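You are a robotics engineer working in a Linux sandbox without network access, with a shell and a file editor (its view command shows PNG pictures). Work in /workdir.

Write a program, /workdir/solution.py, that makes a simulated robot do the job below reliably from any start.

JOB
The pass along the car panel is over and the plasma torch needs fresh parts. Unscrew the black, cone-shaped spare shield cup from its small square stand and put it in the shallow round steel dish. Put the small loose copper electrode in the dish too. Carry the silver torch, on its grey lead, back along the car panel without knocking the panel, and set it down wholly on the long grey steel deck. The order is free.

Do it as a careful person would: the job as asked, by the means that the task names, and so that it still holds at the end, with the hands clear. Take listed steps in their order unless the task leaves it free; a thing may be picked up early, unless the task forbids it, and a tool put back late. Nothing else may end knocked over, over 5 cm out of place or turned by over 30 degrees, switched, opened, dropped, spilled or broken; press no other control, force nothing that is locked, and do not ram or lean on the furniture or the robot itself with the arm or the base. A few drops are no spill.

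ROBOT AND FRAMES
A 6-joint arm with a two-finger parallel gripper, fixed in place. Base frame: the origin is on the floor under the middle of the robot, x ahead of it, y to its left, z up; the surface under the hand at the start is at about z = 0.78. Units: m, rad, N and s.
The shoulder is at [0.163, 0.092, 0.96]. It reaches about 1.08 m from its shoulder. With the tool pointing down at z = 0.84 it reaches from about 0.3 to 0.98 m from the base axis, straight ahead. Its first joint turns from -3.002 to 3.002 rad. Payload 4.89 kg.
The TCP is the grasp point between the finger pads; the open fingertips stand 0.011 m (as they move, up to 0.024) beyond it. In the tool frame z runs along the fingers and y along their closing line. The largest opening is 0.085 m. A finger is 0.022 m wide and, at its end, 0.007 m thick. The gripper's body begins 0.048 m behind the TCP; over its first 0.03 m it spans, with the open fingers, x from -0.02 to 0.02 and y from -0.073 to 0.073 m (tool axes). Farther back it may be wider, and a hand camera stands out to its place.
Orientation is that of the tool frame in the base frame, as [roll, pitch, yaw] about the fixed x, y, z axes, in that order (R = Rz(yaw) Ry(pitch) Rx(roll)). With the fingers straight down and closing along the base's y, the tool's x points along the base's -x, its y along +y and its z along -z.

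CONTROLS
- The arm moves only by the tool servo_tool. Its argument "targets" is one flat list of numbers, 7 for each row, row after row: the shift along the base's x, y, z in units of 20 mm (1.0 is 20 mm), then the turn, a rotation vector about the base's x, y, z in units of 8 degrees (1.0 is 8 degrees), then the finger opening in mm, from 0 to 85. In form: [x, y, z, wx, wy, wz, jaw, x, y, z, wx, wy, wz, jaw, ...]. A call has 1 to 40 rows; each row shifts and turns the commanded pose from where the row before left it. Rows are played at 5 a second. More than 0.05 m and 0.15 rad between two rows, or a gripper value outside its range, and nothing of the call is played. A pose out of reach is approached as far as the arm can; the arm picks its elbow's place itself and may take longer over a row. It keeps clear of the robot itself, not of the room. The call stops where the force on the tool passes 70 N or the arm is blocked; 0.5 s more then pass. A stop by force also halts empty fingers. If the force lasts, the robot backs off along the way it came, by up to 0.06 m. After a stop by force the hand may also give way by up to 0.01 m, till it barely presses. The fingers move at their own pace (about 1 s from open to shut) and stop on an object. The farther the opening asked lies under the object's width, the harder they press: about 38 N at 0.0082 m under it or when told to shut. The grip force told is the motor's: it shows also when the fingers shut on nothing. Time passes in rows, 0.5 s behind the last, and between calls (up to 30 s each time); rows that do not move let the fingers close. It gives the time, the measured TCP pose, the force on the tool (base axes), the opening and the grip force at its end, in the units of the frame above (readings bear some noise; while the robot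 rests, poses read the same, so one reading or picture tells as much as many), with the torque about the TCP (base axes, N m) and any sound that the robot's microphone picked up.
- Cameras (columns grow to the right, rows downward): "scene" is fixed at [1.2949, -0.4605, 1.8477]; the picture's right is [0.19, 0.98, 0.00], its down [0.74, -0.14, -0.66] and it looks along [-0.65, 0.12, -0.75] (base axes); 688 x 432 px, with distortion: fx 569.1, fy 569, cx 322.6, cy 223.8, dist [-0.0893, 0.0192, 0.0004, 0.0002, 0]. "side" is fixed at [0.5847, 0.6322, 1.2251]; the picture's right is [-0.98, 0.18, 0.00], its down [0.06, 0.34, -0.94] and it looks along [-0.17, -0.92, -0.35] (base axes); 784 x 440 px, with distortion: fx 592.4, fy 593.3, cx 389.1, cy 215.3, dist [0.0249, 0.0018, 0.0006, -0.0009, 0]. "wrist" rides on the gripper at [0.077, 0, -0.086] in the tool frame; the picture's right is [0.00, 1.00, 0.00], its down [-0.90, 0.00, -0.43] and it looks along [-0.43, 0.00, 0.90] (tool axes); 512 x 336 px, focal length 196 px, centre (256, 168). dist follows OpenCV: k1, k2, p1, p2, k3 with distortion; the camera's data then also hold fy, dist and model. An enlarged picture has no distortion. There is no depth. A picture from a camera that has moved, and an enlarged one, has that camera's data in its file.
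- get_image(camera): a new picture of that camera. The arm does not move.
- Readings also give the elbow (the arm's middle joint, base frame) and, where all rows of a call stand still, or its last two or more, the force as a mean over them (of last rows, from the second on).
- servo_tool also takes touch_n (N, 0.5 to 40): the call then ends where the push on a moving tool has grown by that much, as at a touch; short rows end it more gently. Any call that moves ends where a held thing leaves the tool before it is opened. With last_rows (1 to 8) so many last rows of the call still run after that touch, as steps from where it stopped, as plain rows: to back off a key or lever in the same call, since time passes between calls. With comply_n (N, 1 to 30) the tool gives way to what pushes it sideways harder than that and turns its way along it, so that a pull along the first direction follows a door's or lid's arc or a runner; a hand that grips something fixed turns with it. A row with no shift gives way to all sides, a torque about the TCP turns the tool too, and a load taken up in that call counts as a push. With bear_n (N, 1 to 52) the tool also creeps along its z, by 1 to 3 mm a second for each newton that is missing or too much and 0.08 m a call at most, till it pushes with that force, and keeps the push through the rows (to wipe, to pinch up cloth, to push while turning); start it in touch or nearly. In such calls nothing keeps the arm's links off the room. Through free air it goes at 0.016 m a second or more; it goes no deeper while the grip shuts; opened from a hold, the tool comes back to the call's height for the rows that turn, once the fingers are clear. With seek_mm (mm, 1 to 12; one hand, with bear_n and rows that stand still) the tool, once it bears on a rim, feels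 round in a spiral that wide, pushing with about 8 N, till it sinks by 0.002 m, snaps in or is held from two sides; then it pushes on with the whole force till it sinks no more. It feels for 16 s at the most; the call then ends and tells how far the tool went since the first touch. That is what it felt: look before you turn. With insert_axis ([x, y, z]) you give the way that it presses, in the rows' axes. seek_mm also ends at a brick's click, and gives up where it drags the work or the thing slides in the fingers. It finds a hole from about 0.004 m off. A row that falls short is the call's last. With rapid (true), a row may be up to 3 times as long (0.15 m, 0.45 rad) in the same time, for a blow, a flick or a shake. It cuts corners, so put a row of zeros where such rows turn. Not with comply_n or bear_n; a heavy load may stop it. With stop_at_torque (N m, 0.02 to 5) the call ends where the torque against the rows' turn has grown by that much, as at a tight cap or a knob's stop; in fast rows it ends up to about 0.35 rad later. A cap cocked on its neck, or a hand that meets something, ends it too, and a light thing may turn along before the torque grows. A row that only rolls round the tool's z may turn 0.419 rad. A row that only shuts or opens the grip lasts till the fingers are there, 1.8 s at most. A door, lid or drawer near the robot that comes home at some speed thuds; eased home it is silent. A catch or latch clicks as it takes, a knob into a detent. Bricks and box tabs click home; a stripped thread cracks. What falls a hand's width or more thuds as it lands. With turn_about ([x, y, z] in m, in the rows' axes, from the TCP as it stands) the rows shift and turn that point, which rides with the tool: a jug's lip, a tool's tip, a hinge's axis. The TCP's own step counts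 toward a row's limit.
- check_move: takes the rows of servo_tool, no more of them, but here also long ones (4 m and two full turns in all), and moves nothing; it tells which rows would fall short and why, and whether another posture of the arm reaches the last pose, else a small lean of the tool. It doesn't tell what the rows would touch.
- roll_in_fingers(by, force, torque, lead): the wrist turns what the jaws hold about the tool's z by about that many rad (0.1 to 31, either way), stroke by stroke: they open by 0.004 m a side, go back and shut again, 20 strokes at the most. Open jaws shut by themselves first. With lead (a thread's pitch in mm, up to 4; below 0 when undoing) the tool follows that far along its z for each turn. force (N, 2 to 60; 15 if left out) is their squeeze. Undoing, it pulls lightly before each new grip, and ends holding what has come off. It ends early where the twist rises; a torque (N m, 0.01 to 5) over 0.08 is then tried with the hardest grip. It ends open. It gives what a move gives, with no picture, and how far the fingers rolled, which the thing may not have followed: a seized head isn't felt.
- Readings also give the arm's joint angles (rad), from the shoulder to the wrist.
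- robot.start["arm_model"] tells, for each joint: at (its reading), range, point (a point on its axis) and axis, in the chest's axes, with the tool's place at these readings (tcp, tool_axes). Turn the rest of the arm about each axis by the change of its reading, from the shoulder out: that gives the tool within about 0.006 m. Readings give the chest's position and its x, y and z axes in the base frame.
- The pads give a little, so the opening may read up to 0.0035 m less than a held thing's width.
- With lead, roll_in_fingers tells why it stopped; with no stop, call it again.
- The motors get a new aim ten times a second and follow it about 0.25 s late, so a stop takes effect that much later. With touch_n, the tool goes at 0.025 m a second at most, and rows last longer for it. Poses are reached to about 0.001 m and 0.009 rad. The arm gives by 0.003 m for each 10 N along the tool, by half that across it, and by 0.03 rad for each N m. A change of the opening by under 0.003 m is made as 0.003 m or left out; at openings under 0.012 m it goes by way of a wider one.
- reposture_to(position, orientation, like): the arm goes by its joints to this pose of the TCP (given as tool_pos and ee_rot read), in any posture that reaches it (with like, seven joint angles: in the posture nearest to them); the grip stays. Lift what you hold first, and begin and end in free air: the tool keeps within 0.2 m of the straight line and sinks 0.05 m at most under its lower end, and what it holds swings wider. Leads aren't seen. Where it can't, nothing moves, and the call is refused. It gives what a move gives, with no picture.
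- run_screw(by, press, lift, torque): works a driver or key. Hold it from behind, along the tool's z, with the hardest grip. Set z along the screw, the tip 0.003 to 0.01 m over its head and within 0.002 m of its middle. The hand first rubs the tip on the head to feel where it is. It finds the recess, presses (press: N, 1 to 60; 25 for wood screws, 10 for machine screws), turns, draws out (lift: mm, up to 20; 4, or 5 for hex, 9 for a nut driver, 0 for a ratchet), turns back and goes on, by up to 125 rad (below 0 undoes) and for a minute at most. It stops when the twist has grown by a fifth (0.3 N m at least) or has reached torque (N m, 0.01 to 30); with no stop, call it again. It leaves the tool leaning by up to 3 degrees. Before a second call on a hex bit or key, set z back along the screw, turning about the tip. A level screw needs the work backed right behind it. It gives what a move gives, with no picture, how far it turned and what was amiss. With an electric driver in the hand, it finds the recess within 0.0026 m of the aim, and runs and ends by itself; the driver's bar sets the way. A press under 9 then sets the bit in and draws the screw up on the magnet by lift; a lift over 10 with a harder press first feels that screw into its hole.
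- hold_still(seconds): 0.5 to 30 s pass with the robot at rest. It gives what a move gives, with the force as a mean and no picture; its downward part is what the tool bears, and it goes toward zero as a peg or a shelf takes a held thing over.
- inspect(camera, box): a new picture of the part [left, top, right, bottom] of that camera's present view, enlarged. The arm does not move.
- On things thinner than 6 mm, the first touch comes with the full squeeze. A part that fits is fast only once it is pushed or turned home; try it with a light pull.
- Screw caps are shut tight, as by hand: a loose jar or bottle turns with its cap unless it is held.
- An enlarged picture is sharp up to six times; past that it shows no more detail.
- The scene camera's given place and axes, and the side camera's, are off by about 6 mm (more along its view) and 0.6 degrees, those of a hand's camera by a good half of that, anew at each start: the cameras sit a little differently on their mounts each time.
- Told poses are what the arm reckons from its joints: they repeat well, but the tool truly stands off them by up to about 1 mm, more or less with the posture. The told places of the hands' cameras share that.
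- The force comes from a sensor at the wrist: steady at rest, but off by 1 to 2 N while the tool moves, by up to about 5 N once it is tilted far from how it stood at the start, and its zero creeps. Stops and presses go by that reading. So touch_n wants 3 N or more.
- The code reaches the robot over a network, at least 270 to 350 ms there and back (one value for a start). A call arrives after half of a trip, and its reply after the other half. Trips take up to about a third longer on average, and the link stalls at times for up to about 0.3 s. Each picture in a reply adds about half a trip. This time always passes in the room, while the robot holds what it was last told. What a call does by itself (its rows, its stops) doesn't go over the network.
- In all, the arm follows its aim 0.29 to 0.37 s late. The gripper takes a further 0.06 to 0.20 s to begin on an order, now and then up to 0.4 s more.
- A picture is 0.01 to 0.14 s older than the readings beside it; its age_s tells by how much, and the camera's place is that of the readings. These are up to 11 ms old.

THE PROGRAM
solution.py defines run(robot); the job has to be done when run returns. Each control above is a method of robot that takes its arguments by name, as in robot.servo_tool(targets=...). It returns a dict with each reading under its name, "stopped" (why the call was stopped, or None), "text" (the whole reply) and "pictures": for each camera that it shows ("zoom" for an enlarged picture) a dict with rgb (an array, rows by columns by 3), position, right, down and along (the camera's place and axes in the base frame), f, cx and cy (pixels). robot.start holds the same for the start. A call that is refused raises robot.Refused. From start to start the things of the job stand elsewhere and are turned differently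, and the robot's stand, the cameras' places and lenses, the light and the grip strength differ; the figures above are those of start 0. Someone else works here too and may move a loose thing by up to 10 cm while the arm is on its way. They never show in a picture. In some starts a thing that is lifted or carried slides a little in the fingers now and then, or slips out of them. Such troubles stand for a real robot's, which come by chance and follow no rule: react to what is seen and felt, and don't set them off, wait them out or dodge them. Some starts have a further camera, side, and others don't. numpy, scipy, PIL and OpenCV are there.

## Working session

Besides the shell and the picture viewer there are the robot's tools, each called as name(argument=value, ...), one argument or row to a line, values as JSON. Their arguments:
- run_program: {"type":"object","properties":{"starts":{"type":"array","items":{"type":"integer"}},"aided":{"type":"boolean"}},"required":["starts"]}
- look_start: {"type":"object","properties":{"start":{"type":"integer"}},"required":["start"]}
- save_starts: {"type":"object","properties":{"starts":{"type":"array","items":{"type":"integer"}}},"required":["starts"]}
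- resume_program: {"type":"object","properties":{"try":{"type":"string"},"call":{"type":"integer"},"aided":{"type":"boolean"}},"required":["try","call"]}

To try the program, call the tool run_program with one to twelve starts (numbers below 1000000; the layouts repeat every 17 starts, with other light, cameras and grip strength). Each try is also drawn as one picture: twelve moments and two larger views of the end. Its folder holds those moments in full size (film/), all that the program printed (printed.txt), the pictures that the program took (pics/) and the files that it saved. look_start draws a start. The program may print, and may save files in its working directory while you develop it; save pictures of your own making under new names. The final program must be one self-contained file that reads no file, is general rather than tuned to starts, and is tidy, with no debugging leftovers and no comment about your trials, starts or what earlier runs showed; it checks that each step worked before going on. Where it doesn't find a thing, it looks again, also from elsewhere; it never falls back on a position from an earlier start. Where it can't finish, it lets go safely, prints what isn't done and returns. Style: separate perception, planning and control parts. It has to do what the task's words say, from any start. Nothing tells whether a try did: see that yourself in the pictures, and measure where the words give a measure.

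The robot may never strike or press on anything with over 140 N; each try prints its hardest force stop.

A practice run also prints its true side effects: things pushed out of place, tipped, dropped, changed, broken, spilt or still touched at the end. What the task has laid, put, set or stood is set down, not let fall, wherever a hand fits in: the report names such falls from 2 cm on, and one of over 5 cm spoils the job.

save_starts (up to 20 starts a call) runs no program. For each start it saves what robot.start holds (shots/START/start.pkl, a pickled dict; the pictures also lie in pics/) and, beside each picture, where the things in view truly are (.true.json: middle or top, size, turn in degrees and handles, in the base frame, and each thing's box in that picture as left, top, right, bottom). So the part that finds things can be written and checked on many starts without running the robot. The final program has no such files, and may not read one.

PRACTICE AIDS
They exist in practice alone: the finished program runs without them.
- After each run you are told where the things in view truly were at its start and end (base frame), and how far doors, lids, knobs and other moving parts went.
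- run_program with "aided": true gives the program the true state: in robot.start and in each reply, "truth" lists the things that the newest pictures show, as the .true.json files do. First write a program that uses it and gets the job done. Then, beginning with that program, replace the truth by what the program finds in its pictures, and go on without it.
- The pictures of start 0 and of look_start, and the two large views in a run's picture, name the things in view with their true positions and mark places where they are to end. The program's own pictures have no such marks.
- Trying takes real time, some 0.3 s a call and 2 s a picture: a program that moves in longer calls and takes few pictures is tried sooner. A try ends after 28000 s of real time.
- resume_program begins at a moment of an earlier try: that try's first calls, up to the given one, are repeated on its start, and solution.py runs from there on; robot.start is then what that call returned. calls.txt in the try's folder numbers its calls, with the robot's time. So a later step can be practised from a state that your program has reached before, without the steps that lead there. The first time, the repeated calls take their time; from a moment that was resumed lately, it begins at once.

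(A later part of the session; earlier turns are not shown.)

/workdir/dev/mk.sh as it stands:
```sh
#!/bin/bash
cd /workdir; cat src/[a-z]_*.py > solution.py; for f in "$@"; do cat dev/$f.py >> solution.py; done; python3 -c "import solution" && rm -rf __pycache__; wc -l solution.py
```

run_program(
  starts=[4,7,16,74,33,61],
  aided=true,
)

```text
start 4: the program ran to its end; ended at 165 s after 69 calls; force stops 0; side effects: none; picture: runs/049_start4/film.png
truly, at the start (base frame, m): left cup stand middle [0.682, -0.095, 0.797], turned 135.0 degrees; spare shield cup middle [0.682, -0.095, 0.84], turned 135.0 degrees; steel parts dish middle [0.689, 0.067, 0.801], turned 135.0 degrees; spare electrode middle [0.763, -0.059, 0.785], turned 28.0 degrees; plasma torch middle [0.262, -0.671, 0.871], turned 133.0 degrees; steel deck top [1.103, -0.537, 0.78], turned 135.0 degrees; near right strap nut middle [0.562, -0.5, 0.812], turned 135.0 degrees; near right strap middle [0.589, -0.501, 0.805], turned to -0.0 degrees (shut 0.0, open 50.0); shield cup middle [0.344, -0.594, 0.809], turned 133.0 degrees
truly, at the end (base frame, m): left cup stand middle [0.682, -0.095, 0.797], turned 135.0 degrees; spare shield cup middle [0.682, -0.095, 0.84], turned 135.0 degrees; steel parts dish middle [0.689, 0.067, 0.801], turned 135.0 degrees; spare electrode middle [0.763, -0.059, 0.785], turned 28.0 degrees; plasma torch middle [0.853, -0.306, 0.873], turned 115.0 degrees; steel deck top [1.103, -0.537, 0.78], turned 135.0 degrees; shield cup middle [0.951, -0.259, 0.804], turned 115.0 degrees; near right strap middle [0.589, -0.501, 0.805], turned to -0.0 degrees (shut 0.0, open 50.0); near right strap nut middle [0.562, -0.5, 0.812], turned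 135.0 degrees
truly, parts that move: near right strap turns from 0 (shut) to 50 (open) degrees: -0 at the start, -0 to -0 on the way, -0 at the end
165 RESULT 0.4 (0.505,0.164,0.9910) h27 True (0.510,0.176,0.8730) 115.0 93

start 7: the program ran to its end; ended at 165 s after 68 calls; force stops 0; side effects: none; picture: runs/049_start7/film.png
truly, at the start (base frame, m): left cup stand middle [0.528, -0.18, 0.797], turned 135.0 degrees; spare shield cup middle [0.528, -0.18, 0.84], turned 135.0 degrees; steel parts dish middle [0.702, 0.053, 0.801], turned 33.0 degrees; spare electrode middle [0.608, -0.149, 0.785], turned 49.0 degrees; plasma torch middle [0.227, -0.636, 0.871], turned 133.0 degrees; tape measure middle [0.474, 0.057, 0.813], turned -145.0 degrees
truly, at the end (base frame, m): left cup stand middle [0.528, -0.18, 0.797], turned 135.0 degrees; spare shield cup middle [0.528, -0.18, 0.84], turned 135.0 degrees; steel parts dish middle [0.702, 0.053, 0.801], turned 33.0 degrees; spare electrode middle [0.608, -0.149, 0.785], turned 49.0 degrees; plasma torch middle [0.834, -0.293, 0.873], turned 112.0 degrees; steel deck top [1.068, -0.502, 0.78], turned 135.0 degrees; shield cup middle [0.934, -0.251, 0.804], turned 112.0 degrees; near right strap middle [0.554, -0.466, 0.805], turned to -0.0 degrees (shut 0.0, open 50.0)
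truly, parts that move: near right strap turns from 0 (shut) to 50 (open) degrees: -0 at the start, -0 to -0 on the way, -0 at the end; near left strap turns from 0 (shut) to 50 (open) degrees: 0 at the start, 0 to 0 on the way, 0 at the end
165 RESULT 0.43 (0.531,0.157,0.9910) h24 True (0.537,0.172,0.8730) 112.0 94

start 16: the program ran to its end; ended at 157 s after 67 calls; force stops 0; side effects: none; picture: runs/049_start16/film.png
truly, at the start (base frame, m): left cup stand middle [0.648, -0.129, 0.797], turned 135.0 degrees; spare shield cup middle [0.648, -0.129, 0.84], turned 135.0 degrees; steel parts dish middle [0.73, 0.071, 0.801], turned -124.0 degrees; spare electrode middle [0.608, 0.02, 0.785], turned 82.0 degrees; plasma torch middle [0.298, -0.636, 0.871], turned 133.0 degrees; steel deck top [1.138, -0.502, 0.78], turned 135.0 degrees
truly, at the end (base frame, m): left cup stand middle [0.648, -0.129, 0.797], turned 135.0 degrees; spare shield cup middle [0.648, -0.129, 0.84], turned 135.0 degrees; steel parts dish middle [0.73, 0.071, 0.801], turned -124.0 degrees; spare electrode middle [0.608, 0.02, 0.785], turned 82.0 degrees; plasma torch middle [0.883, -0.273, 0.873], turned 116.0 degrees; steel deck top [1.138, -0.502, 0.78], turned 135.0 degrees; shield cup middle [0.981, -0.226, 0.804], turned 116.0 degrees; near right strap middle [0.625, -0.466, 0.805], turned to -0.0 degrees (shut 0.0, open 50.0); near right strap nut middle [0.598, -0.465, 0.812], turned 135.0 degrees
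truly, parts that move: near right strap turns from 0 (shut) to 50 (open) degrees: -0 at the start, -0 to -0 on the way, -0 at the end
156 RESULT 0.4 (0.503,0.155,0.9730) h27 True (0.507,0.171,0.8730) 116.0 93

start 74: the program ran to its end; ended at 160 s after 68 calls; force stops 0; side effects: none; picture: runs/049_start74/film.png
truly, at the start (base frame, m): left cup stand middle [0.646, -0.132, 0.797], turned 135.0 degrees; spare shield cup middle [0.646, -0.132, 0.84], turned 135.0 degrees; steel parts dish middle [0.75, -0.026, 0.801], turned -51.0 degrees; spare electrode middle [0.706, 0.174, 0.785], turned 0.0 degrees; plasma torch middle [0.298, -0.636, 0.871], turned 133.0 degrees; steel deck top [1.138, -0.502, 0.78], turned 135.0 degrees; tape measure middle [0.592, 0.105, 0.813], turned -145.0 degrees
truly, at the end (base frame, m): left cup stand middle [0.646, -0.132, 0.797], turned 135.0 degrees; spare shield cup middle [0.646, -0.132, 0.84], turned 135.0 degrees; steel parts dish middle [0.75, -0.026, 0.801], turned -51.0 degrees; spare electrode middle [0.706, 0.174, 0.785], turned 0.0 degrees; plasma torch middle [0.88, -0.259, 0.873], turned 117.0 degrees; steel deck top [1.138, -0.502, 0.78], turned 135.0 degrees; shield cup middle [0.977, -0.21, 0.804], turned 117.0 degrees; near right strap middle [0.625, -0.466, 0.805], turned to -0.0 degrees (shut 0.0, open 50.0); near right strap nut middle [0.598, -0.465, 0.812], turned 135.0 degrees
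truly, parts that move: near right strap turns from 0 (shut) to 50 (open) degrees: -0 at the start, -0 to -0 on the way, -0 at the end
160 RESULT 0.38 (0.490,0.163,0.9730) h28 True (0.495,0.179,0.8730) 117.0 94

start 33: the program ran to its end; ended at 161 s after 69 calls; force stops 0; side effects: none; picture: runs/049_start33/film.png
truly, at the start (base frame, m): left cup stand middle [0.648, -0.129, 0.797], turned 135.0 degrees; spare shield cup middle [0.648, -0.129, 0.84], turned 135.0 degrees; steel parts dish middle [0.73, 0.071, 0.801], turned -124.0 degrees; spare electrode middle [0.608, 0.02, 0.785], turned 82.0 degrees; plasma torch middle [0.298, -0.636, 0.871], turned 133.0 degrees; steel deck top [1.138, -0.502, 0.78], turned 135.0 degrees; tape measure middle [0.595, 0.108, 0.813], turned -145.0 degrees; near right strap nut middle [0.598, -0.465, 0.812], turned 135.0 degrees; near right strap middle [0.625, -0.466, 0.805], turned to -0.0 degrees (shut 0.0, open 50.0)
truly, at the end (base frame, m): left cup stand middle [0.648, -0.129, 0.797], turned 135.0 degrees; spare shield cup middle [0.648, -0.129, 0.84], turned 135.0 degrees; steel parts dish middle [0.73, 0.071, 0.801], turned -124.0 degrees; spare electrode middle [0.608, 0.02, 0.785], turned 82.0 degrees; plasma torch middle [0.881, -0.258, 0.873], turned 117.0 degrees; steel deck top [1.138, -0.502, 0.78], turned 135.0 degrees; shield cup middle [0.978, -0.21, 0.804], turned 117.0 degrees; near right strap middle [0.625, -0.466, 0.805], turned to -0.0 degrees (shut 0.0, open 50.0); near right strap nut middle [0.598, -0.465, 0.812], turned 135.0 degrees
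truly, parts that move: near right strap turns from 0 (shut) to 50 (open) degrees: -0 at the start, -0 to -0 on the way, -0 at the end
160 RESULT 0.38 (0.491,0.167,0.9910) h28 True (0.495,0.180,0.8730) 117.0 94

start 61: the program ran to its end; ended at 161 s after 68 calls; force stops 0; side effects: none; picture: runs/049_start61/film.png
truly, at the start (base frame, m): left cup stand middle [0.574, -0.133, 0.797], turned 135.0 degrees; spare shield cup middle [0.574, -0.133, 0.84], turned 135.0 degrees; steel parts dish middle [0.581, 0.03, 0.801], turned 135.0 degrees; spare electrode middle [0.774, 0.048, 0.785], turned 162.0 degrees; plasma torch middle [0.227, -0.636, 0.871], turned 133.0 degrees; steel deck top [1.068, -0.502, 0.78], turned 135.0 degrees; near right strap nut middle [0.527, -0.465, 0.812], turned 135.0 degrees; near right strap middle [0.554, -0.466, 0.805], turned to -0.0 degrees (shut 0.0, open 50.0); shield cup middle [0.309, -0.558, 0.809], turned 133.0 degrees
truly, at the end (base frame, m): left cup stand middle [0.574, -0.133, 0.797], turned 135.0 degrees; spare shield cup middle [0.574, -0.133, 0.84], turned 135.0 degrees; steel parts dish middle [0.581, 0.03, 0.801], turned 135.0 degrees; spare electrode middle [0.774, 0.048, 0.785], turned 162.0 degrees; plasma torch middle [0.83, -0.287, 0.872], turned 110.0 degrees; steel deck top [1.068, -0.502, 0.78], turned 135.0 degrees; shield cup middle [0.933, -0.248, 0.805], turned 110.0 degrees; near right strap middle [0.554, -0.466, 0.805], turned to -0.0 degrees (shut 0.0, open 50.0)
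truly, parts that move: near right strap turns from 0 (shut) to 50 (open) degrees: -0 at the start, -0 to -0 on the way, -0 at the end; near left strap turns from 0 (shut) to 50 (open) degrees: 0 at the start, 0 to 0 on the way, 0 at the end
161 RESULT 0.43 (0.528,0.162,0.9910) h25 True (0.530,0.174,0.8720) 110.0 93
```

View /workdir/runs/049_start7/film.png

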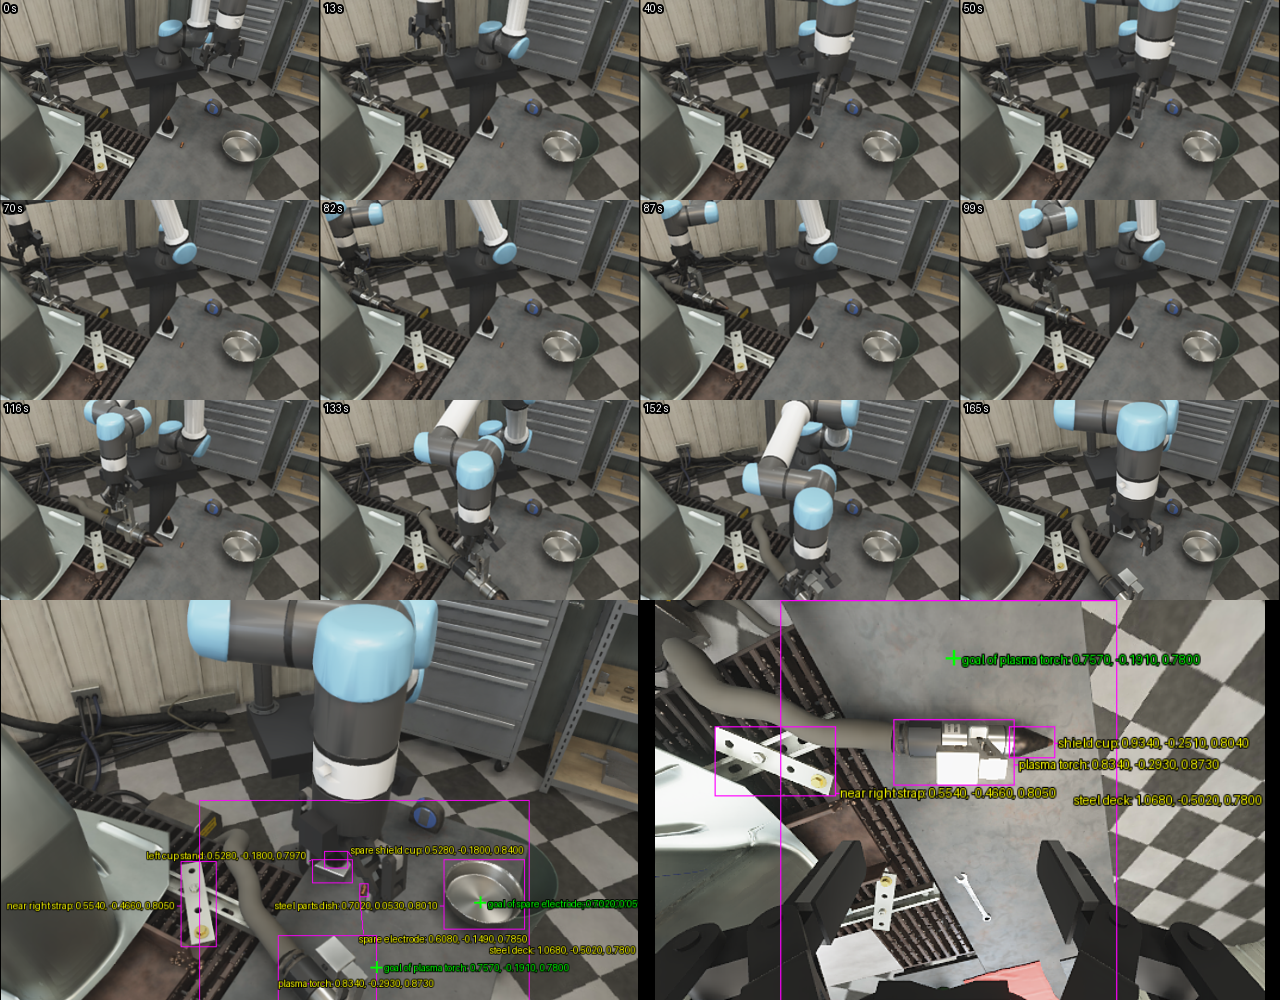

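```bash
cd /workdir && cat src/c_deck.py | sed -n 1,95p; cat src/e_parts.py
```

```text
# ---------------------------------------------------------------------------------------------
# Perception: the deck
# ---------------------------------------------------------------------------------------------
@dataclass
class Deck:
    """The deck's top. `end` is the middle of the end by the robot; `angle` runs from there along it."""
    end: np.ndarray
    angle: float

    @property
    def along(self):
        return direction(self.angle)

    @property
    def across(self):
        return direction(self.angle + np.pi / 2)

    def point(self, along, across, z=DECK_Z):
        return at_height(self.end + along * self.along + across * self.across, z)

    def margin(self, points):
        """How far inside the deck's edges these points are."""
        offset = np.asarray(points) - self.end
        along, across = offset @ self.along, offset @ self.across
        return np.minimum(np.minimum(along, DECK_LENGTH - along), DECK_WIDTH / 2 - np.abs(across))


def plain_grey(views, grid):
    """From -1 to 1 for each cell at deck height: how plain and grey the views find it (0: unseen)."""
    total, count = np.zeros(grid.shape), np.zeros(grid.shape)
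    for view in views:
        slope, seen = view.slopes(grid, DECK_Z)
        colour, _ = view.plan(view.rgb, grid, DECK_Z)
        rough = cv2.blur((np.abs(slope) > 0.045).astype(np.float32), (7, 7))
        tint = cv2.blur(np.ptp(colour, axis=2) / (colour.mean(2) + 20), (5, 5))
        total += seen * np.where((rough < 0.08) & (tint < 0.13), 1.0, -1.5)
        count += seen
    return np.clip(total / np.maximum(count, 1), -1, 1).astype(np.float32)


def level_edges(views, grid):
    """Edges at deck height as complex numbers up to 1: positive across the grid's x, negative along it."""
    slopes, seen = zip(*(view.slopes(grid, DECK_Z) for view in views))
    return sum(slope ** 2 / (np.abs(slope) ** 2 + 0.025 ** 2) for slope in slopes) / np.maximum(sum(seen), 1)


def find_deck(views):
    """The plain grey strip between two long straight edges that are the deck's width apart, or None."""
    grid = Grid([0.55, 0.0], 0.9, 0.006)
    plain, edges = (np.pad(plan[1:-1, 1:-1], 1) for plan in (plain_grey(views, grid), level_edges(views, grid)))
    half, length = round(DECK_WIDTH / 2 / grid.step), round(0.7 / grid.step)
    best, deck = 0.25, None
    for angle in np.radians(np.arange(180)):
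        turned = Grid(grid.centre, 0.9, grid.step, angle)
        cells = grid.cells(turned.points(0.0))
        inside = cv2.blur(sample(plain, cells), (length, 2 * half - 5))
        parallel = np.maximum(-(edges * np.exp(-2j * angle)).real - 0.7 * np.abs(edges), 0) / 0.3
        lines = cv2.blur(sample(parallel.astype(np.float32), cells), (length, 1))
        lines = cv2.dilate(lines - cv2.blur(lines, (1, 15)), np.ones((3, 1)))
        scores = (inside > 0.1) * (np.minimum(np.roll(lines, half, 0), np.roll(lines, -half, 0)) + 0.2 * inside)
        if scores.max() > best:
            middle = turned.point(*np.unravel_index(scores.argmax(), scores.shape)[::-1])
            outward = bearing(middle) + wrap(angle - bearing(middle), np.pi)
            best, deck = scores.max(), Deck(middle - 0.5 * direction(outward), outward)
    return deck and fit_deck_edges(views, deck)


def fit_deck_edges(views, deck):
    """The deck, shifted and turned onto the long edges and the end that the views show."""
    fits = []
    for angle in deck.angle + np.radians(np.arange(-3, 3.1, 0.5)):
        grid = Grid(deck.point(0.3, 0), (0.6, DECK_WIDTH / 2 + 0.04), 0.003, angle)
        edges, width = level_edges(views, grid).real, round(DECK_WIDTH / grid.step)
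        rows = np.convolve(-edges[:, np.abs(grid.xs - 0.1) < 0.37].mean(1), [1, 2, 1], "same")
        pairs = rows[:-width] + rows[width:]
        row = int(pairs.argmax())
        column = int(edges[row + 3:row + width - 2, grid.xs < -0.05].mean(0).argmax())
        fits.append((pairs[row], Deck(grid.point(column, row + width / 2), angle)))
    return max(fits, key=lambda fit: fit[0])[1]


def stands_out(view, grid, on_deck):
    """Where a view differs from the deck's smooth shading, and where it shows the deck's level."""
    light, seen = view.plan(view.light, grid, DECK_Z)
    colour, _ = view.plan(view.rgb, grid, DECK_Z)
    seen &= on_deck
    x, y = np.meshgrid(grid.xs, grid.ys)
    terms = np.stack([x ** i * y ** j for i in range(4) for j in range(4 - i)], -1)
    rest = light - np.median(light[seen]) if seen.any() else light
    for limit in (0.5, 0.35, 0.25):
        plain = seen & (np.abs(rest) < limit)
        rest = light - terms @ np.linalg.lstsq(terms[plain], light[plain], rcond=None)[0]
    return (np.abs(rest) > 0.25) | (np.ptp(colour, axis=2) > 0.3 * (colour.mean(2) + 20)), seen




# ---------------------------------------------------------------------------------------------
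# Perception: the cup and the electrode
# ---------------------------------------------------------------------------------------------
@dataclass
class Cup:
    mouth: np.ndarray
    axis: np.ndarray
    score: float = 0.0
    propped: bool = False

    BODY = ((0.0, CUP_R), (CUP_SKIRT, CUP_R), (CUP_NECK, CUP_NECK_R))
    TIP = ((CUP_NECK, CUP_NECK_R), (CUP_HEIGHT, CUP_TIP_R))

    @classmethod
    def lying(cls, centre, angle, floor):
        """On its cone's side, with the tip toward `angle`."""
        slant = np.arctan2(CUP_R - CUP_NECK_R, CUP_NECK - CUP_SKIRT)
        axis = np.cos(slant) * direction(angle) - np.sin(slant) * UP
        return cls(at_height(centre, floor + CUP_R * np.cos(slant)) - CUP_SKIRT * axis, axis)

    @property
    def upright(self):
        return self.axis[2] > 0.9

    @property
    def centre(self):
        return self.mouth + 0.4 * CUP_HEIGHT * self.axis

    def point(self, along):
        return self.mouth + along * self.axis

    def ridge(self, along):
        """The highest point of the lying cup's section this far from its mouth."""
        return self.point(along) + np.interp(along, *zip(*self.BODY)) * self.across[1]

    @property
    def across(self):
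        """Two unit vectors square to the axis and to each other."""
        level = direction(bearing(self.axis) + np.pi / 2)
        return np.array([level, np.cross(self.axis, level)])

    def silhouette(self, view, profile):
        """The convex outline, in pixels, of rings of the cup given by height and radius."""
        turns = np.linspace(0, 2 * np.pi, 40, endpoint=False)
        ring = np.column_stack([np.cos(turns), np.sin(turns)]) @ self.across
        points = np.concatenate([self.mouth + height * self.axis + radius * ring for height, radius in profile])
        return cv2.convexHull(view.project(points)[0].astype(np.float32))[:, 0]


def edge_contrast(view, image, polygon, blur):
    """At the visible points all round a convex polygon: the image just outside less the image just inside."""
    closed = np.vstack([polygon, polygon[:1]])
    run = np.concatenate([[0], np.cumsum(np.linalg.norm(np.diff(closed, axis=0), axis=1))])
    marks = np.linspace(0, run[-1], 60, endpoint=False)
    points = np.stack([np.interp(marks, run, closed[:, i]) for i in (0, 1)], 1)
    tangents = np.roll(points, -1, 0) - np.roll(points, 1, 0)
    normals = tangents[:, ::-1] * [1, -1] / (np.linalg.norm(tangents, axis=1, keepdims=True) + 1e-9)
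    values = sample(image, points + np.array([0.33, 0.67, 1.0, -0.33, -0.67, -1.0])[:, None, None] * blur * normals)
    return (values[:3].mean(0) - values[3:].mean(0))[view.shows(points)]


def cup_score(views, cup, blur):
    """Up to 1: a dark cone against lighter ground, and a copper tip."""
    body, tip = [], []
    for view in views:
        if view.project(cup.centre)[1]:
            pixels = max(2.0, blur / view.pixel_size(cup.centre))
            body.extend(np.tanh(edge_contrast(view, view.light, cup.silhouette(view, Cup.BODY), pixels) / 0.5))
            tip.extend(-edge_contrast(view, view.copper, cup.silhouette(view, Cup.TIP), pixels))
    return (0.65 * np.sum(body) + 0.35 * np.sum(tip)) / max(len(body), 20 + 25 * len(views))


def fit_cup(views, moved, size, blur):
    """Of the cups that `moved` makes from `size` lengths, the one that fits the views best."""
    fit = minimize(lambda x: -cup_score(views, moved(x * blur), blur), np.zeros(size), method="Nelder-Mead",
                   options={"initial_simplex": np.vstack([np.zeros(size), np.eye(size)]), "xatol": 0.03, "fatol": 1})
    best = moved(fit.x * blur)
    best.score = -fit.fun
    return best


def settle_cup(views, cup, floor, blur):
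    """The cup, moved (and turned, if it lies) on its floor to where it fits the views best."""
    def moved(x):
        if cup.upright:
            return Cup(at_height(cup.mouth + [x[0], x[1], 0], floor(cup.centre)), UP)
        place = cup.mouth + CUP_SKIRT * cup.axis + [x[0], x[1], 0]
        return Cup.lying(place, bearing(cup.axis) + 30 * x[2], floor(cup.centre))

    return fit_cup(views, moved, 2 if cup.upright else 3, blur)


def tilt_cup(views, cup, blur):
    """The cup, moved and tilted in any way to where it fits the views best."""
    def moved(x):
        axis = unit(cup.axis + 30 * x[3:] @ cup.across)
        return Cup(cup.mouth + x[:3] + CUP_SKIRT * (cup.axis - axis), axis, propped=True)

    return fit_cup(views, moved, 5, blur)


def darkness(view, deck, grid):
    """From 0 to 1 for each pixel: how much darker it is than the deck."""
    grey, seen = view.plan(view.grey, grid, DECK_Z)
    on_deck = grey[seen & (deck.margin(grid.points(DECK_Z)) > 0)]
    return np.clip(1 - view.grey / np.percentile(on_deck if on_deck.size > 50 else view.grey, 65), 0, 1)


def spots(views, images, grid, z, size, allowed, least):
    """Up to five places at the height z where the views' images, blurred by `size`, are highest."""
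    plans, seen = zip(*(view.plan(image, grid, z) for view, image in zip(views, images)))
    mean = np.sum(np.multiply(plans, seen), 0) / np.maximum(np.sum(seen, 0), 1)
    mean = allowed * cv2.GaussianBlur(mean, (0, 0), size / grid.step)
    peaks = np.argwhere((mean == cv2.dilate(mean, np.ones((7, 7), np.uint8))) & (mean > least))
    return [grid.point(column, row) for row, column in sorted(peaks, key=lambda p: -mean[tuple(p)])[:5]]


def swing_cup(views, pivot, along, floor):
    """The lying cup that fits best with the point this far along it from its skirt at `pivot`."""
    cups = [Cup.lying(pivot - along * direction(a), a, floor(pivot)) for a in np.radians(np.arange(0, 360, 12))]
    return max(cups, key=lambda cup: cup_score(views, cup, 0.006))


def is_black(views, dark, cup):
    """Whether the views, with their pictures of darkness, find the cup's body black."""
    values = []
    for view, image in zip(views, dark):
        polygon = cup.silhouette(view, Cup.BODY)
        pixels = polygon.mean(0) + np.array([0.2, 0.5, 0.8])[:, None, None] * (polygon - polygon.mean(0))
        values.extend(sample(image, pixels)[view.shows(pixels)])
    return bool(values) and np.median(values) > 0.48


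def find_cup(views, deck, near, reach, floor, loose):
    """The cup, standing or, if it is loose, lying on the height that `floor` gives for its place; or None."""
    grid = Grid(near, reach + 0.05, 0.004)
    distance, margin = np.hypot(*np.meshgrid(grid.xs, grid.ys)), deck.margin(grid.points(DECK_Z))
    on_deck, beside = (distance < reach) & (margin > 0.01), (distance < reach + 0.04) & (margin > -0.11)
    dark, copper = [darkness(view, deck, grid) for view in views], [view.copper for view in views]
    guesses = [Cup(at_height(spot, floor(spot)), UP)
               for spot in spots(views, dark, grid, DECK_Z + 0.03, 0.008, on_deck, 0.3)]
    if loose:
        guesses += [swing_cup(views, spot, 0.006, floor)
                    for spot in spots(views, dark, grid, DECK_Z + 0.025, 0.016, on_deck, 0.25)]
        guesses += [swing_cup(views, spot, 0.046, floor)
                    for spot in spots(views, copper, grid, DECK_Z + 0.012, 0.003, beside, 0.05)]
    cups = [settle_cup(views, settle_cup(views, cup, floor, 0.008 if cup.upright else 0.006), floor, 0.002)
            for cup in guesses]
    if loose:
        cups = [cup for cup in cups if is_black(views, dark, cup)
                and deck.margin(cup.centre) > (0.0 if cup.upright else -0.08)]
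    return max((cup for cup in cups if cup.score > 0.3), key=lambda cup: cup.score, default=None)


def flat_cup(views, guess, floor):
    """The mean of what two views make of the cup that rests flat near the guess, or None if they disagree."""
    first, second = (settle_cup([view], settle_cup([view], guess, floor, 0.006), floor, 0.002) for view in views)
    if (min(first.score, second.score) < 0.15 or first.axis @ second.axis < 0.9
            or level_distance(first.centre, second.centre) > 0.025):
        return None
    return Cup((first.mouth + second.mouth) / 2, unit(first.axis + second.axis), (first.score + second.score) / 2)


def propped_cup(views, guess):
    """The cup near the guess, in whatever attitude fits all views best."""
    if guess.upright:
        starts = itertools.product(np.radians([0, 90, 180, 270]), (-0.9, 1.2), (0.005,))
    else:
        starts = itertools.product([bearing(guess.axis)], (-0.9, -0.35, 0.15, 0.6), (0.0, 0.02))
    fits = []
    for angle, rise, lift in starts:
        axis = np.cos(rise) * direction(angle) + np.sin(rise) * UP
        fits.append(tilt_cup(views, Cup(guess.centre + lift * UP - 0.4 * CUP_HEIGHT * axis, axis), 0.008))
    fits = [tilt_cup(views, tilt_cup(views, cup, 0.004), 0.002) for cup in sorted(fits, key=lambda c: -c.score)[:2]]
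    return max(fits, key=lambda cup: cup.score)


def copper_pieces(view, floor_behind, cups):
    """Copper patches of about the electrode's size, apart from the copper of these (cup, margin) pairs."""
    mask = (view.copper > 0.35).astype(np.uint8)
    for cup, margin in cups:
        if (cup.centre - view.position) @ view.axes[2] > CUP_HEIGHT:
            wider = ((CUP_NECK - 0.6 * margin, CUP_NECK_R + margin), (CUP_HEIGHT + 0.6 * margin, CUP_TIP_R + margin))
            for profile in (wider, Cup.BODY):
                cv2.fillConvexPoly(mask, np.round(cup.silhouette(view, profile)).astype(np.int32), 0)
    bridge = int(np.clip(0.005 * view.focal[0] / (view.position[2] - DECK_Z), 2, 30)) | 1
    mask = cv2.morphologyEx(mask, cv2.MORPH_CLOSE, np.ones((bridge, bridge), np.uint8))
    pieces = []
    for contour in cv2.findContours(mask, cv2.RETR_EXTERNAL, cv2.CHAIN_APPROX_SIMPLE)[0]:
        corners = (contour + np.array([[0.5, 0.5], [0.5, -0.5], [-0.5, 0.5], [-0.5, -0.5]])).reshape(-1, 2)
        hull = cv2.convexHull(corners.astype(np.float32))[:, 0]
        floor = floor_behind(view, hull.mean(0))
        if floor is None or cv2.contourArea(hull) < 5 or not view.shows(hull.mean(0)):
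            continue
        z = floor + ELECTRODE_R
        shape = cv2.moments((view.on_level(hull, z)[:, :2] * 1000).astype(np.float32))
        size = shape["m00"] / (2e6 * ELECTRODE_R * ELECTRODE_LENGTH)
        if 0.15 < size < 2.5:
            centre = np.array([shape["m10"] / shape["m00"] / 1000, shape["m01"] / shape["m00"] / 1000, z])
            angle = np.arctan2(2 * shape["mu11"], shape["mu20"] - shape["mu02"]) / 2
            pieces.append(Sighting(centre, float(angle), min(size, 1 / size)))
    return pieces


def find_electrode(views, pieces):
    """Of (view, copper piece) pairs, the piece that the views agree on, as the nearest view shows it."""
    best = None
    for _, piece in pieces:
        alike = {view: other for view, other in pieces if level_distance(piece.centre, other.centre) < 0.02}
        witnesses = sum(bool(view.project(piece.centre)[1]) for view in views)
        score = sum(other.score for other in alike.values()) / max(witnesses, (len(views) + 1) / 2)
        if best is None or score > best.score:
            nearest = alike[min(alike, key=lambda view: view.pixel_size(piece.centre) / alike[view].score)]
            best = Sighting(nearest.centre, nearest.angle, score)
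    return best
```

```bash
cd /workdir && dev/mk.sh && cp solution.py dev/pure_050.py && awk 'length>120' solution.py; python3 -m pyflakes solution.py 2>/dev/null
```

```text
1745 solution.py
```

run_program(
  starts=[3001,3002,3003,3004,3005,3006,3007,3008,3009,3010,3011,3012],
)

```text
start 3001: the program ran to its end; ended at 347 s after 153 calls; force stops 0; side effects: none; picture: runs/050_start3001/film.png
truly, at the start (base frame, m): left cup stand middle [0.681, -0.144, 0.797], turned 135.0 degrees; spare shield cup middle [0.681, -0.144, 0.84], turned 135.0 degrees; steel parts dish middle [0.688, 0.019, 0.801], turned 135.0 degrees; spare electrode middle [0.879, 0.029, 0.785], turned -160.0 degrees; plasma torch middle [0.298, -0.565, 0.871], turned 133.0 degrees; steel deck top [1.138, -0.431, 0.78], turned 135.0 degrees; tape measure middle [0.628, 0.094, 0.813], turned -145.0 degrees
truly, at the end (base frame, m): left cup stand middle [0.681, -0.143, 0.797], turned 136.0 degrees; spare shield cup middle [0.677, 0.029, 0.831], turned -7.0 degrees; steel parts dish middle [0.688, 0.019, 0.801], turned 135.0 degrees; spare electrode middle [0.7, -0.018, 0.799], turned -159.0 degrees; plasma torch middle [0.834, -0.158, 0.872], turned 120.0 degrees; steel deck top [1.138, -0.431, 0.78], turned 135.0 degrees; tape measure middle [0.628, 0.094, 0.813], turned -145.0 degrees; shield cup middle [0.932, -0.103, 0.81], turned 120.0 degrees
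truly, parts that move: near right strap turns from 0 (shut) to 50 (open) degrees: -0 at the start, -0 to -0 on the way, -0 at the end
Cup and electrode are in the dish, the torch is on the deck.

start 3002: the program ran to its end; ended at 311 s after 137 calls; force stops 0; side effects: none; picture: runs/050_start3002/film.png
truly, at the start (base frame, m): left cup stand middle [0.574, -0.133, 0.797], turned 135.0 degrees; spare shield cup middle [0.574, -0.133, 0.84], turned 135.0 degrees; steel parts dish middle [0.581, 0.03, 0.801], turned 135.0 degrees; spare electrode middle [0.774, 0.048, 0.785], turned 162.0 degrees; plasma torch middle [0.227, -0.636, 0.871], turned 133.0 degrees; steel deck top [1.068, -0.502, 0.78], turned 135.0 degrees; near right strap nut middle [0.527, -0.465, 0.812], turned 135.0 degrees; near right strap middle [0.554, -0.466, 0.805], turned to -0.0 degrees (shut 0.0, open 50.0); shield cup middle [0.309, -0.558, 0.809], turned 133.0 degrees
truly, at the end (base frame, m): left cup stand middle [0.574, -0.133, 0.797], turned 135.0 degrees; spare shield cup middle [0.57, 0.016, 0.831], turned 130.0 degrees; steel parts dish middle [0.581, 0.03, 0.801], turned 135.0 degrees; spare electrode middle [0.599, 0.062, 0.799], turned 159.0 degrees; plasma torch middle [0.767, -0.227, 0.872], turned 121.0 degrees; steel deck top [1.068, -0.502, 0.78], turned 135.0 degrees; tape measure middle [0.521, 0.104, 0.813], turned -145.0 degrees; shield cup middle [0.865, -0.171, 0.81], turned 121.0 degrees
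truly, parts that move: near right strap turns from 0 (shut) to 50 (open) degrees: -0 at the start, -0 to -0 on the way, -0 at the end
Cup and electrode are in the dish, the torch is on the deck.

start 3003: the program ran to its end; ended at 378 s after 179 calls; force stops 0; side effects: none; picture: runs/050_start3003/film.png
truly, at the start (base frame, m): left cup stand middle [0.747, -0.03, 0.797], turned 135.0 degrees; spare shield cup middle [0.747, -0.03, 0.84], turned 135.0 degrees; steel parts dish middle [0.754, 0.132, 0.801], turned 135.0 degrees; spare electrode middle [0.873, -0.203, 0.785], turned -98.0 degrees; plasma torch middle [0.333, -0.6, 0.871], turned 133.0 degrees; steel deck top [1.174, -0.467, 0.78], turned 135.0 degrees; shield cup middle [0.415, -0.523, 0.809], turned 133.0 degrees; near right strap nut middle [0.633, -0.429, 0.812], turned 135.0 degrees; near right strap middle [0.66, -0.43, 0.805], turned to -0.0 degrees (shut 0.0, open 50.0)
truly, at the end (base frame, m): left cup stand middle [0.748, -0.031, 0.797], turned 135.0 degrees; spare shield cup middle [0.74, 0.135, 0.831], turned 24.0 degrees; steel parts dish middle [0.754, 0.132, 0.801], turned 135.0 degrees; spare electrode middle [0.786, 0.13, 0.799], turned 84.0 degrees; plasma torch middle [0.868, -0.188, 0.872], turned 122.0 degrees; steel deck top [1.174, -0.467, 0.78], turned 135.0 degrees; tape measure middle [0.694, 0.207, 0.813], turned -145.0 degrees; shield cup middle [0.965, -0.131, 0.81], turned 122.0 degrees
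truly, parts that move: near right strap turns from 0 (shut) to 50 (open) degrees: -0 at the start, -0 to -0 on the way, -0 at the end
While trying to put the electrode in the dish: the hand stopped in row 5: the held thing left the tool; the commanded pose is now the measured one.
Cup and electrode are in the dish, the torch is on the deck.

start 3004: the program ran to its end; ended at 660 s after 292 calls; force stops 0; side effects: none; picture: runs/050_start3004/film.png
truly, at the start (base frame, m): left cup stand middle [0.646, -0.179, 0.797], turned 135.0 degrees; spare shield cup middle [0.646, -0.179, 0.84], turned 135.0 degrees; steel parts dish middle [0.653, -0.016, 0.801], turned 135.0 degrees; spare electrode middle [0.782, -0.03, 0.785], turned 95.0 degrees; plasma torch middle [0.298, -0.636, 0.871], turned 133.0 degrees; steel deck top [1.138, -0.502, 0.78], turned 135.0 degrees; shield cup middle [0.379, -0.558, 0.809], turned 133.0 degrees; near right strap nut middle [0.598, -0.465, 0.812], turned 135.0 degrees; near right strap middle [0.625, -0.466, 0.805], turned to -0.0 degrees (shut 0.0, open 50.0)
truly, at the end (base frame, m): left cup stand middle [0.646, -0.179, 0.797], turned 135.0 degrees; spare shield cup middle [0.639, -0.002, 0.811], turned -45.0 degrees; steel parts dish middle [0.653, -0.015, 0.801], turned 135.0 degrees; spare electrode middle [0.685, -0.017, 0.799], turned 95.0 degrees; plasma torch middle [0.833, -0.22, 0.872], turned 122.0 degrees; steel deck top [1.138, -0.502, 0.78], turned 135.0 degrees; tape measure middle [0.592, 0.058, 0.813], turned -145.0 degrees; shield cup middle [0.931, -0.163, 0.81], turned 122.0 degrees
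truly, parts that move: near right strap turns from 0 (shut) to 50 (open) degrees: -0 at the start, -0 to -0 on the way, -0 at the end
While trying to put the cup in the dish: the hand stopped in row 1: the held thing left the tool; the commanded pose is now the measured one.
Not done: put the cup in the dish.

start 3005: the program ran to its end; ended at 329 s after 151 calls; force stops 0; side effects: none; picture: runs/050_start3005/film.png
truly, at the start (base frame, m): left cup stand middle [0.58, -0.184, 0.797], turned 135.0 degrees; spare shield cup middle [0.58, -0.184, 0.84], turned 135.0 degrees; steel parts dish middle [0.641, -0.02, 0.801], turned 51.0 degrees; spare electrode middle [0.82, -0.109, 0.785], turned 118.0 degrees; plasma torch middle [0.227, -0.636, 0.871], turned 133.0 degrees; steel deck top [1.068, -0.502, 0.78], turned 135.0 degrees; shield cup middle [0.309, -0.558, 0.809], turned 133.0 degrees; near right strap nut middle [0.527, -0.465, 0.812], turned 135.0 degrees; near right strap middle [0.554, -0.466, 0.805], turned to -0.0 degrees (shut 0.0, open 50.0)
truly, at the end (base frame, m): left cup stand middle [0.579, -0.184, 0.797], turned 136.0 degrees; spare shield cup middle [0.62, -0.018, 0.831], turned 70.0 degrees; steel parts dish middle [0.641, -0.02, 0.801], turned 51.0 degrees; spare electrode middle [0.668, 0.009, 0.799], turned 137.0 degrees; plasma torch middle [0.768, -0.22, 0.872], turned 121.0 degrees; steel deck top [1.068, -0.502, 0.78], turned 135.0 degrees; tape measure middle [0.527, 0.053, 0.813], turned -145.0 degrees; shield cup middle [0.866, -0.163, 0.81], turned 121.0 degrees
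truly, parts that move: near right strap turns from 0 (shut) to 50 (open) degrees: -0 at the start, -0 to -0 on the way, -0 at the end
Cup and electrode are in the dish, the torch is on the deck.

start 3006: the program ran to its end; ended at 320 s after 140 calls; force stops 0; side effects: none; picture: runs/050_start3006/film.png
truly, at the start (base frame, m): left cup stand middle [0.71, 0.003, 0.797], turned 135.0 degrees; spare shield cup middle [0.71, 0.003, 0.84], turned 135.0 degrees; steel parts dish middle [0.757, 0.149, 0.801], turned -138.0 degrees; spare electrode middle [0.935, 0.025, 0.785], turned -12.0 degrees; plasma torch middle [0.298, -0.565, 0.871], turned 133.0 degrees; steel deck top [1.138, -0.431, 0.78], turned 135.0 degrees; near right strap nut middle [0.598, -0.394, 0.812], turned 135.0 degrees; near right strap middle [0.625, -0.395, 0.805], turned to -0.0 degrees (shut 0.0, open 50.0)
truly, at the end (base frame, m): left cup stand middle [0.71, 0.003, 0.797], turned 135.0 degrees; spare shield cup middle [0.748, 0.138, 0.831], turned 101.0 degrees; steel parts dish middle [0.757, 0.149, 0.801], turned -138.0 degrees; spare electrode middle [0.766, 0.184, 0.799], turned -11.0 degrees; plasma torch middle [0.836, -0.148, 0.872], turned 122.0 degrees; steel deck top [1.138, -0.431, 0.78], turned 135.0 degrees; tape measure middle [0.657, 0.24, 0.813], turned -145.0 degrees; shield cup middle [0.933, -0.091, 0.81], turned 122.0 degrees
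truly, parts that move: near right strap turns from 0 (shut) to 50 (open) degrees: -0 at the start, -0 to -0 on the way, -0 at the end
Cup and electrode are in the dish, the torch is on the deck.

start 3007: the program ran to its end; ended at 316 s after 138 calls; force stops 0; side effects: none; picture: runs/050_start3007/film.png
truly, at the start (base frame, m): left cup stand middle [0.689, -0.152, 0.797], turned 135.0 degrees; spare shield cup middle [0.689, -0.152, 0.84], turned 135.0 degrees; steel parts dish middle [0.697, 0.011, 0.801], turned 135.0 degrees; spare electrode middle [0.842, -0.028, 0.785], turned -104.0 degrees; plasma torch middle [0.333, -0.6, 0.871], turned 133.0 degrees; near right strap nut middle [0.633, -0.429, 0.812], turned 135.0 degrees; shield cup middle [0.415, -0.523, 0.809], turned 133.0 degrees; near right strap middle [0.66, -0.43, 0.805], turned to -0.0 degrees (shut 0.0, open 50.0); tape measure middle [0.636, 0.085, 0.813], turned -145.0 degrees
truly, at the end (base frame, m): left cup stand middle [0.689, -0.152, 0.797], turned 135.0 degrees; spare shield cup middle [0.692, 0.025, 0.831], turned -6.0 degrees; steel parts dish middle [0.697, 0.011, 0.801], turned 135.0 degrees; spare electrode middle [0.732, -0.001, 0.799], turned -104.0 degrees; plasma torch middle [0.873, -0.187, 0.872], turned 121.0 degrees; steel deck top [1.174, -0.467, 0.78], turned 135.0 degrees; tape measure middle [0.636, 0.085, 0.813], turned -145.0 degrees; shield cup middle [0.971, -0.131, 0.81], turned 121.0 degrees
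truly, parts that move: near right strap turns from 0 (shut) to 50 (open) degrees: -0 at the start, -0 to -0 on the way, -0 at the end
Cup and electrode are in the dish, the torch is on the deck.

start 3008: the program ran to its end; ended at 330 s after 141 calls; force stops 0; side effects: none; picture: runs/050_start3008/film.png
truly, at the start (base frame, m): left cup stand middle [0.648, -0.129, 0.797], turned 135.0 degrees; spare shield cup middle [0.648, -0.129, 0.84], turned 135.0 degrees; steel parts dish middle [0.73, 0.071, 0.801], turned -124.0 degrees; spare electrode middle [0.608, 0.02, 0.785], turned 82.0 degrees; plasma torch middle [0.298, -0.636, 0.871], turned 133.0 degrees; steel deck top [1.138, -0.502, 0.78], turned 135.0 degrees; tape measure middle [0.595, 0.108, 0.813], turned -145.0 degrees
truly, at the end (base frame, m): left cup stand middle [0.648, -0.128, 0.797], turned 135.0 degrees; spare shield cup middle [0.752, 0.085, 0.831], turned -95.0 degrees; steel parts dish middle [0.729, 0.072, 0.801], turned -123.0 degrees; spare electrode middle [0.693, 0.093, 0.799], turned 54.0 degrees; plasma torch middle [0.846, -0.219, 0.872], turned 121.0 degrees; steel deck top [1.138, -0.502, 0.78], turned 135.0 degrees; tape measure middle [0.595, 0.108, 0.813], turned -145.0 degrees; shield cup middle [0.943, -0.163, 0.81], turned 121.0 degrees
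truly, parts that move: near right strap turns from 0 (shut) to 50 (open) degrees: -0 at the start, -0 to -0 on the way, -0 at the end
Cup and electrode are in the dish, the torch is on the deck.

start 3009: the program ran to its end; ended at 438 s after 198 calls; force stops 0; side effects: none; picture: runs/050_start3009/film.png
truly, at the start (base frame, m): left cup stand middle [0.624, -0.083, 0.797], turned 135.0 degrees; spare shield cup middle [0.624, -0.083, 0.84], turned 135.0 degrees; steel parts dish middle [0.481, 0.054, 0.801], turned -135.0 degrees; spare electrode middle [0.789, -0.247, 0.785], turned -92.0 degrees; plasma torch middle [0.227, -0.636, 0.871], turned 133.0 degrees; steel deck top [1.068, -0.502, 0.78], turned 135.0 degrees; near right strap nut middle [0.527, -0.465, 0.812], turned 135.0 degrees; near right strap middle [0.554, -0.466, 0.805], turned to -0.0 degrees (shut 0.0, open 50.0)
truly, at the end (base frame, m): left cup stand middle [0.625, -0.083, 0.797], turned 134.0 degrees; spare shield cup middle [0.465, 0.062, 0.831], turned -43.0 degrees; steel parts dish middle [0.481, 0.054, 0.801], turned -135.0 degrees; spare electrode middle [0.513, 0.043, 0.799], turned -111.0 degrees; plasma torch middle [0.766, -0.221, 0.872], turned 121.0 degrees; steel deck top [1.068, -0.502, 0.78], turned 135.0 degrees; tape measure middle [0.571, 0.154, 0.813], turned -145.0 degrees
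truly, parts that move: near right strap turns from 0 (shut) to 50 (open) degrees: -0 at the start, -0 to -0 on the way, -0 at the end
While trying to put the electrode in the dish: the hand stopped in row 5: the held thing left the tool; the commanded pose is now the measured one.
While trying to put the cup in the dish: the cup slid in the fingers as it was lifted.
Cup and electrode are in the dish, the torch is on the deck.

start 3010: the program ran to its end; ended at 312 s after 140 calls; force stops 0; side effects: none; picture: runs/050_start3010/film.png
truly, at the start (base frame, m): left cup stand middle [0.668, -0.039, 0.797], turned 135.0 degrees; spare shield cup middle [0.668, -0.039, 0.84], turned 135.0 degrees; steel parts dish middle [0.766, 0.053, 0.801], turned -49.0 degrees; spare electrode middle [0.83, -0.194, 0.785], turned -134.0 degrees; plasma torch middle [0.262, -0.6, 0.871], turned 133.0 degrees; steel deck top [1.103, -0.467, 0.78], turned 135.0 degrees; near right strap nut middle [0.562, -0.429, 0.812], turned 135.0 degrees; near right strap middle [0.589, -0.43, 0.805], turned to -0.0 degrees (shut 0.0, open 50.0)
truly, at the end (base frame, m): left cup stand middle [0.669, -0.039, 0.797], turned 136.0 degrees; spare shield cup middle [0.761, 0.069, 0.831], turned -4.0 degrees; steel parts dish middle [0.766, 0.053, 0.801], turned -49.0 degrees; spare electrode middle [0.786, 0.028, 0.799], turned -134.0 degrees; plasma torch middle [0.805, -0.189, 0.872], turned 121.0 degrees; steel deck top [1.103, -0.467, 0.78], turned 135.0 degrees; shield cup middle [0.903, -0.133, 0.81], turned 121.0 degrees; tape measure middle [0.615, 0.198, 0.813], turned -145.0 degrees
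truly, parts that move: near right strap turns from 0 (shut) to 50 (open) degrees: -0 at the start, -0 to -0 on the way, -0 at the end
Cup and electrode are in the dish, the torch is on the deck.

start 3011: the program ran to its end; ended at 338 s after 150 calls; force stops 0; side effects: none; picture: runs/050_start3011/film.png
truly, at the start (base frame, m): left cup stand middle [0.608, -0.212, 0.797], turned 135.0 degrees; spare shield cup middle [0.608, -0.212, 0.84], turned 135.0 degrees; steel parts dish middle [0.74, -0.008, 0.801], turned 44.0 degrees; spare electrode middle [0.841, -0.084, 0.785], turned -169.0 degrees; plasma torch middle [0.227, -0.636, 0.871], turned 133.0 degrees; steel deck top [1.068, -0.502, 0.78], turned 135.0 degrees; tape measure middle [0.555, 0.025, 0.813], turned -145.0 degrees
truly, at the end (base frame, m): left cup stand middle [0.608, -0.211, 0.797], turned 135.0 degrees; spare shield cup middle [0.756, -0.014, 0.831], turned -123.0 degrees; steel parts dish middle [0.74, -0.008, 0.801], turned 44.0 degrees; spare electrode middle [0.725, 0.033, 0.799], turned -158.0 degrees; plasma torch middle [0.773, -0.226, 0.872], turned 120.0 degrees; steel deck top [1.068, -0.502, 0.78], turned 135.0 degrees; shield cup middle [0.872, -0.172, 0.81], turned 120.0 degrees; tape measure middle [0.555, 0.025, 0.813], turned -145.0 degrees
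truly, parts that move: near right strap turns from 0 (shut) to 50 (open) degrees: -0 at the start, -0 to -0 on the way, -0 at the end
Cup and electrode are in the dish, the torch is on the deck.

start 3012: the program ran to its end; ended at 334 s after 144 calls; force stops 0; side effects: none; picture: runs/050_start3012/film.png
truly, at the start (base frame, m): left cup stand middle [0.607, -0.1, 0.797], turned 135.0 degrees; spare shield cup middle [0.607, -0.1, 0.84], turned 135.0 degrees; steel parts dish middle [0.798, 0.037, 0.801], turned -40.0 degrees; spare electrode middle [0.772, -0.241, 0.785], turned -31.0 degrees; plasma torch middle [0.262, -0.6, 0.871], turned 133.0 degrees; steel deck top [1.103, -0.467, 0.78], turned 135.0 degrees; shield cup middle [0.344, -0.523, 0.809], turned 133.0 degrees; near right strap nut middle [0.562, -0.429, 0.812], turned 135.0 degrees; near right strap middle [0.589, -0.43, 0.805], turned to -0.0 degrees (shut 0.0, open 50.0)
truly, at the end (base frame, m): left cup stand middle [0.607, -0.1, 0.797], turned 135.0 degrees; spare shield cup middle [0.784, 0.029, 0.831], turned 83.0 degrees; steel parts dish middle [0.798, 0.037, 0.801], turned -40.0 degrees; spare electrode middle [0.813, 0.071, 0.799], turned -31.0 degrees; plasma torch middle [0.801, -0.184, 0.872], turned 121.0 degrees; steel deck top [1.103, -0.467, 0.78], turned 135.0 degrees; shield cup middle [0.899, -0.127, 0.81], turned 121.0 degrees; tape measure middle [0.554, 0.137, 0.813], turned -145.0 degrees
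truly, parts that move: near right strap turns from 0 (shut) to 50 (open) degrees: -0 at the start, -0 to -0 on the way, -0 at the end; near left strap turns from 0 (shut) to 50 (open) degrees: 0 at the start, 0 to 0 on the way, 0 at the end
Cup and electrode are in the dish, the torch is on the deck.
```

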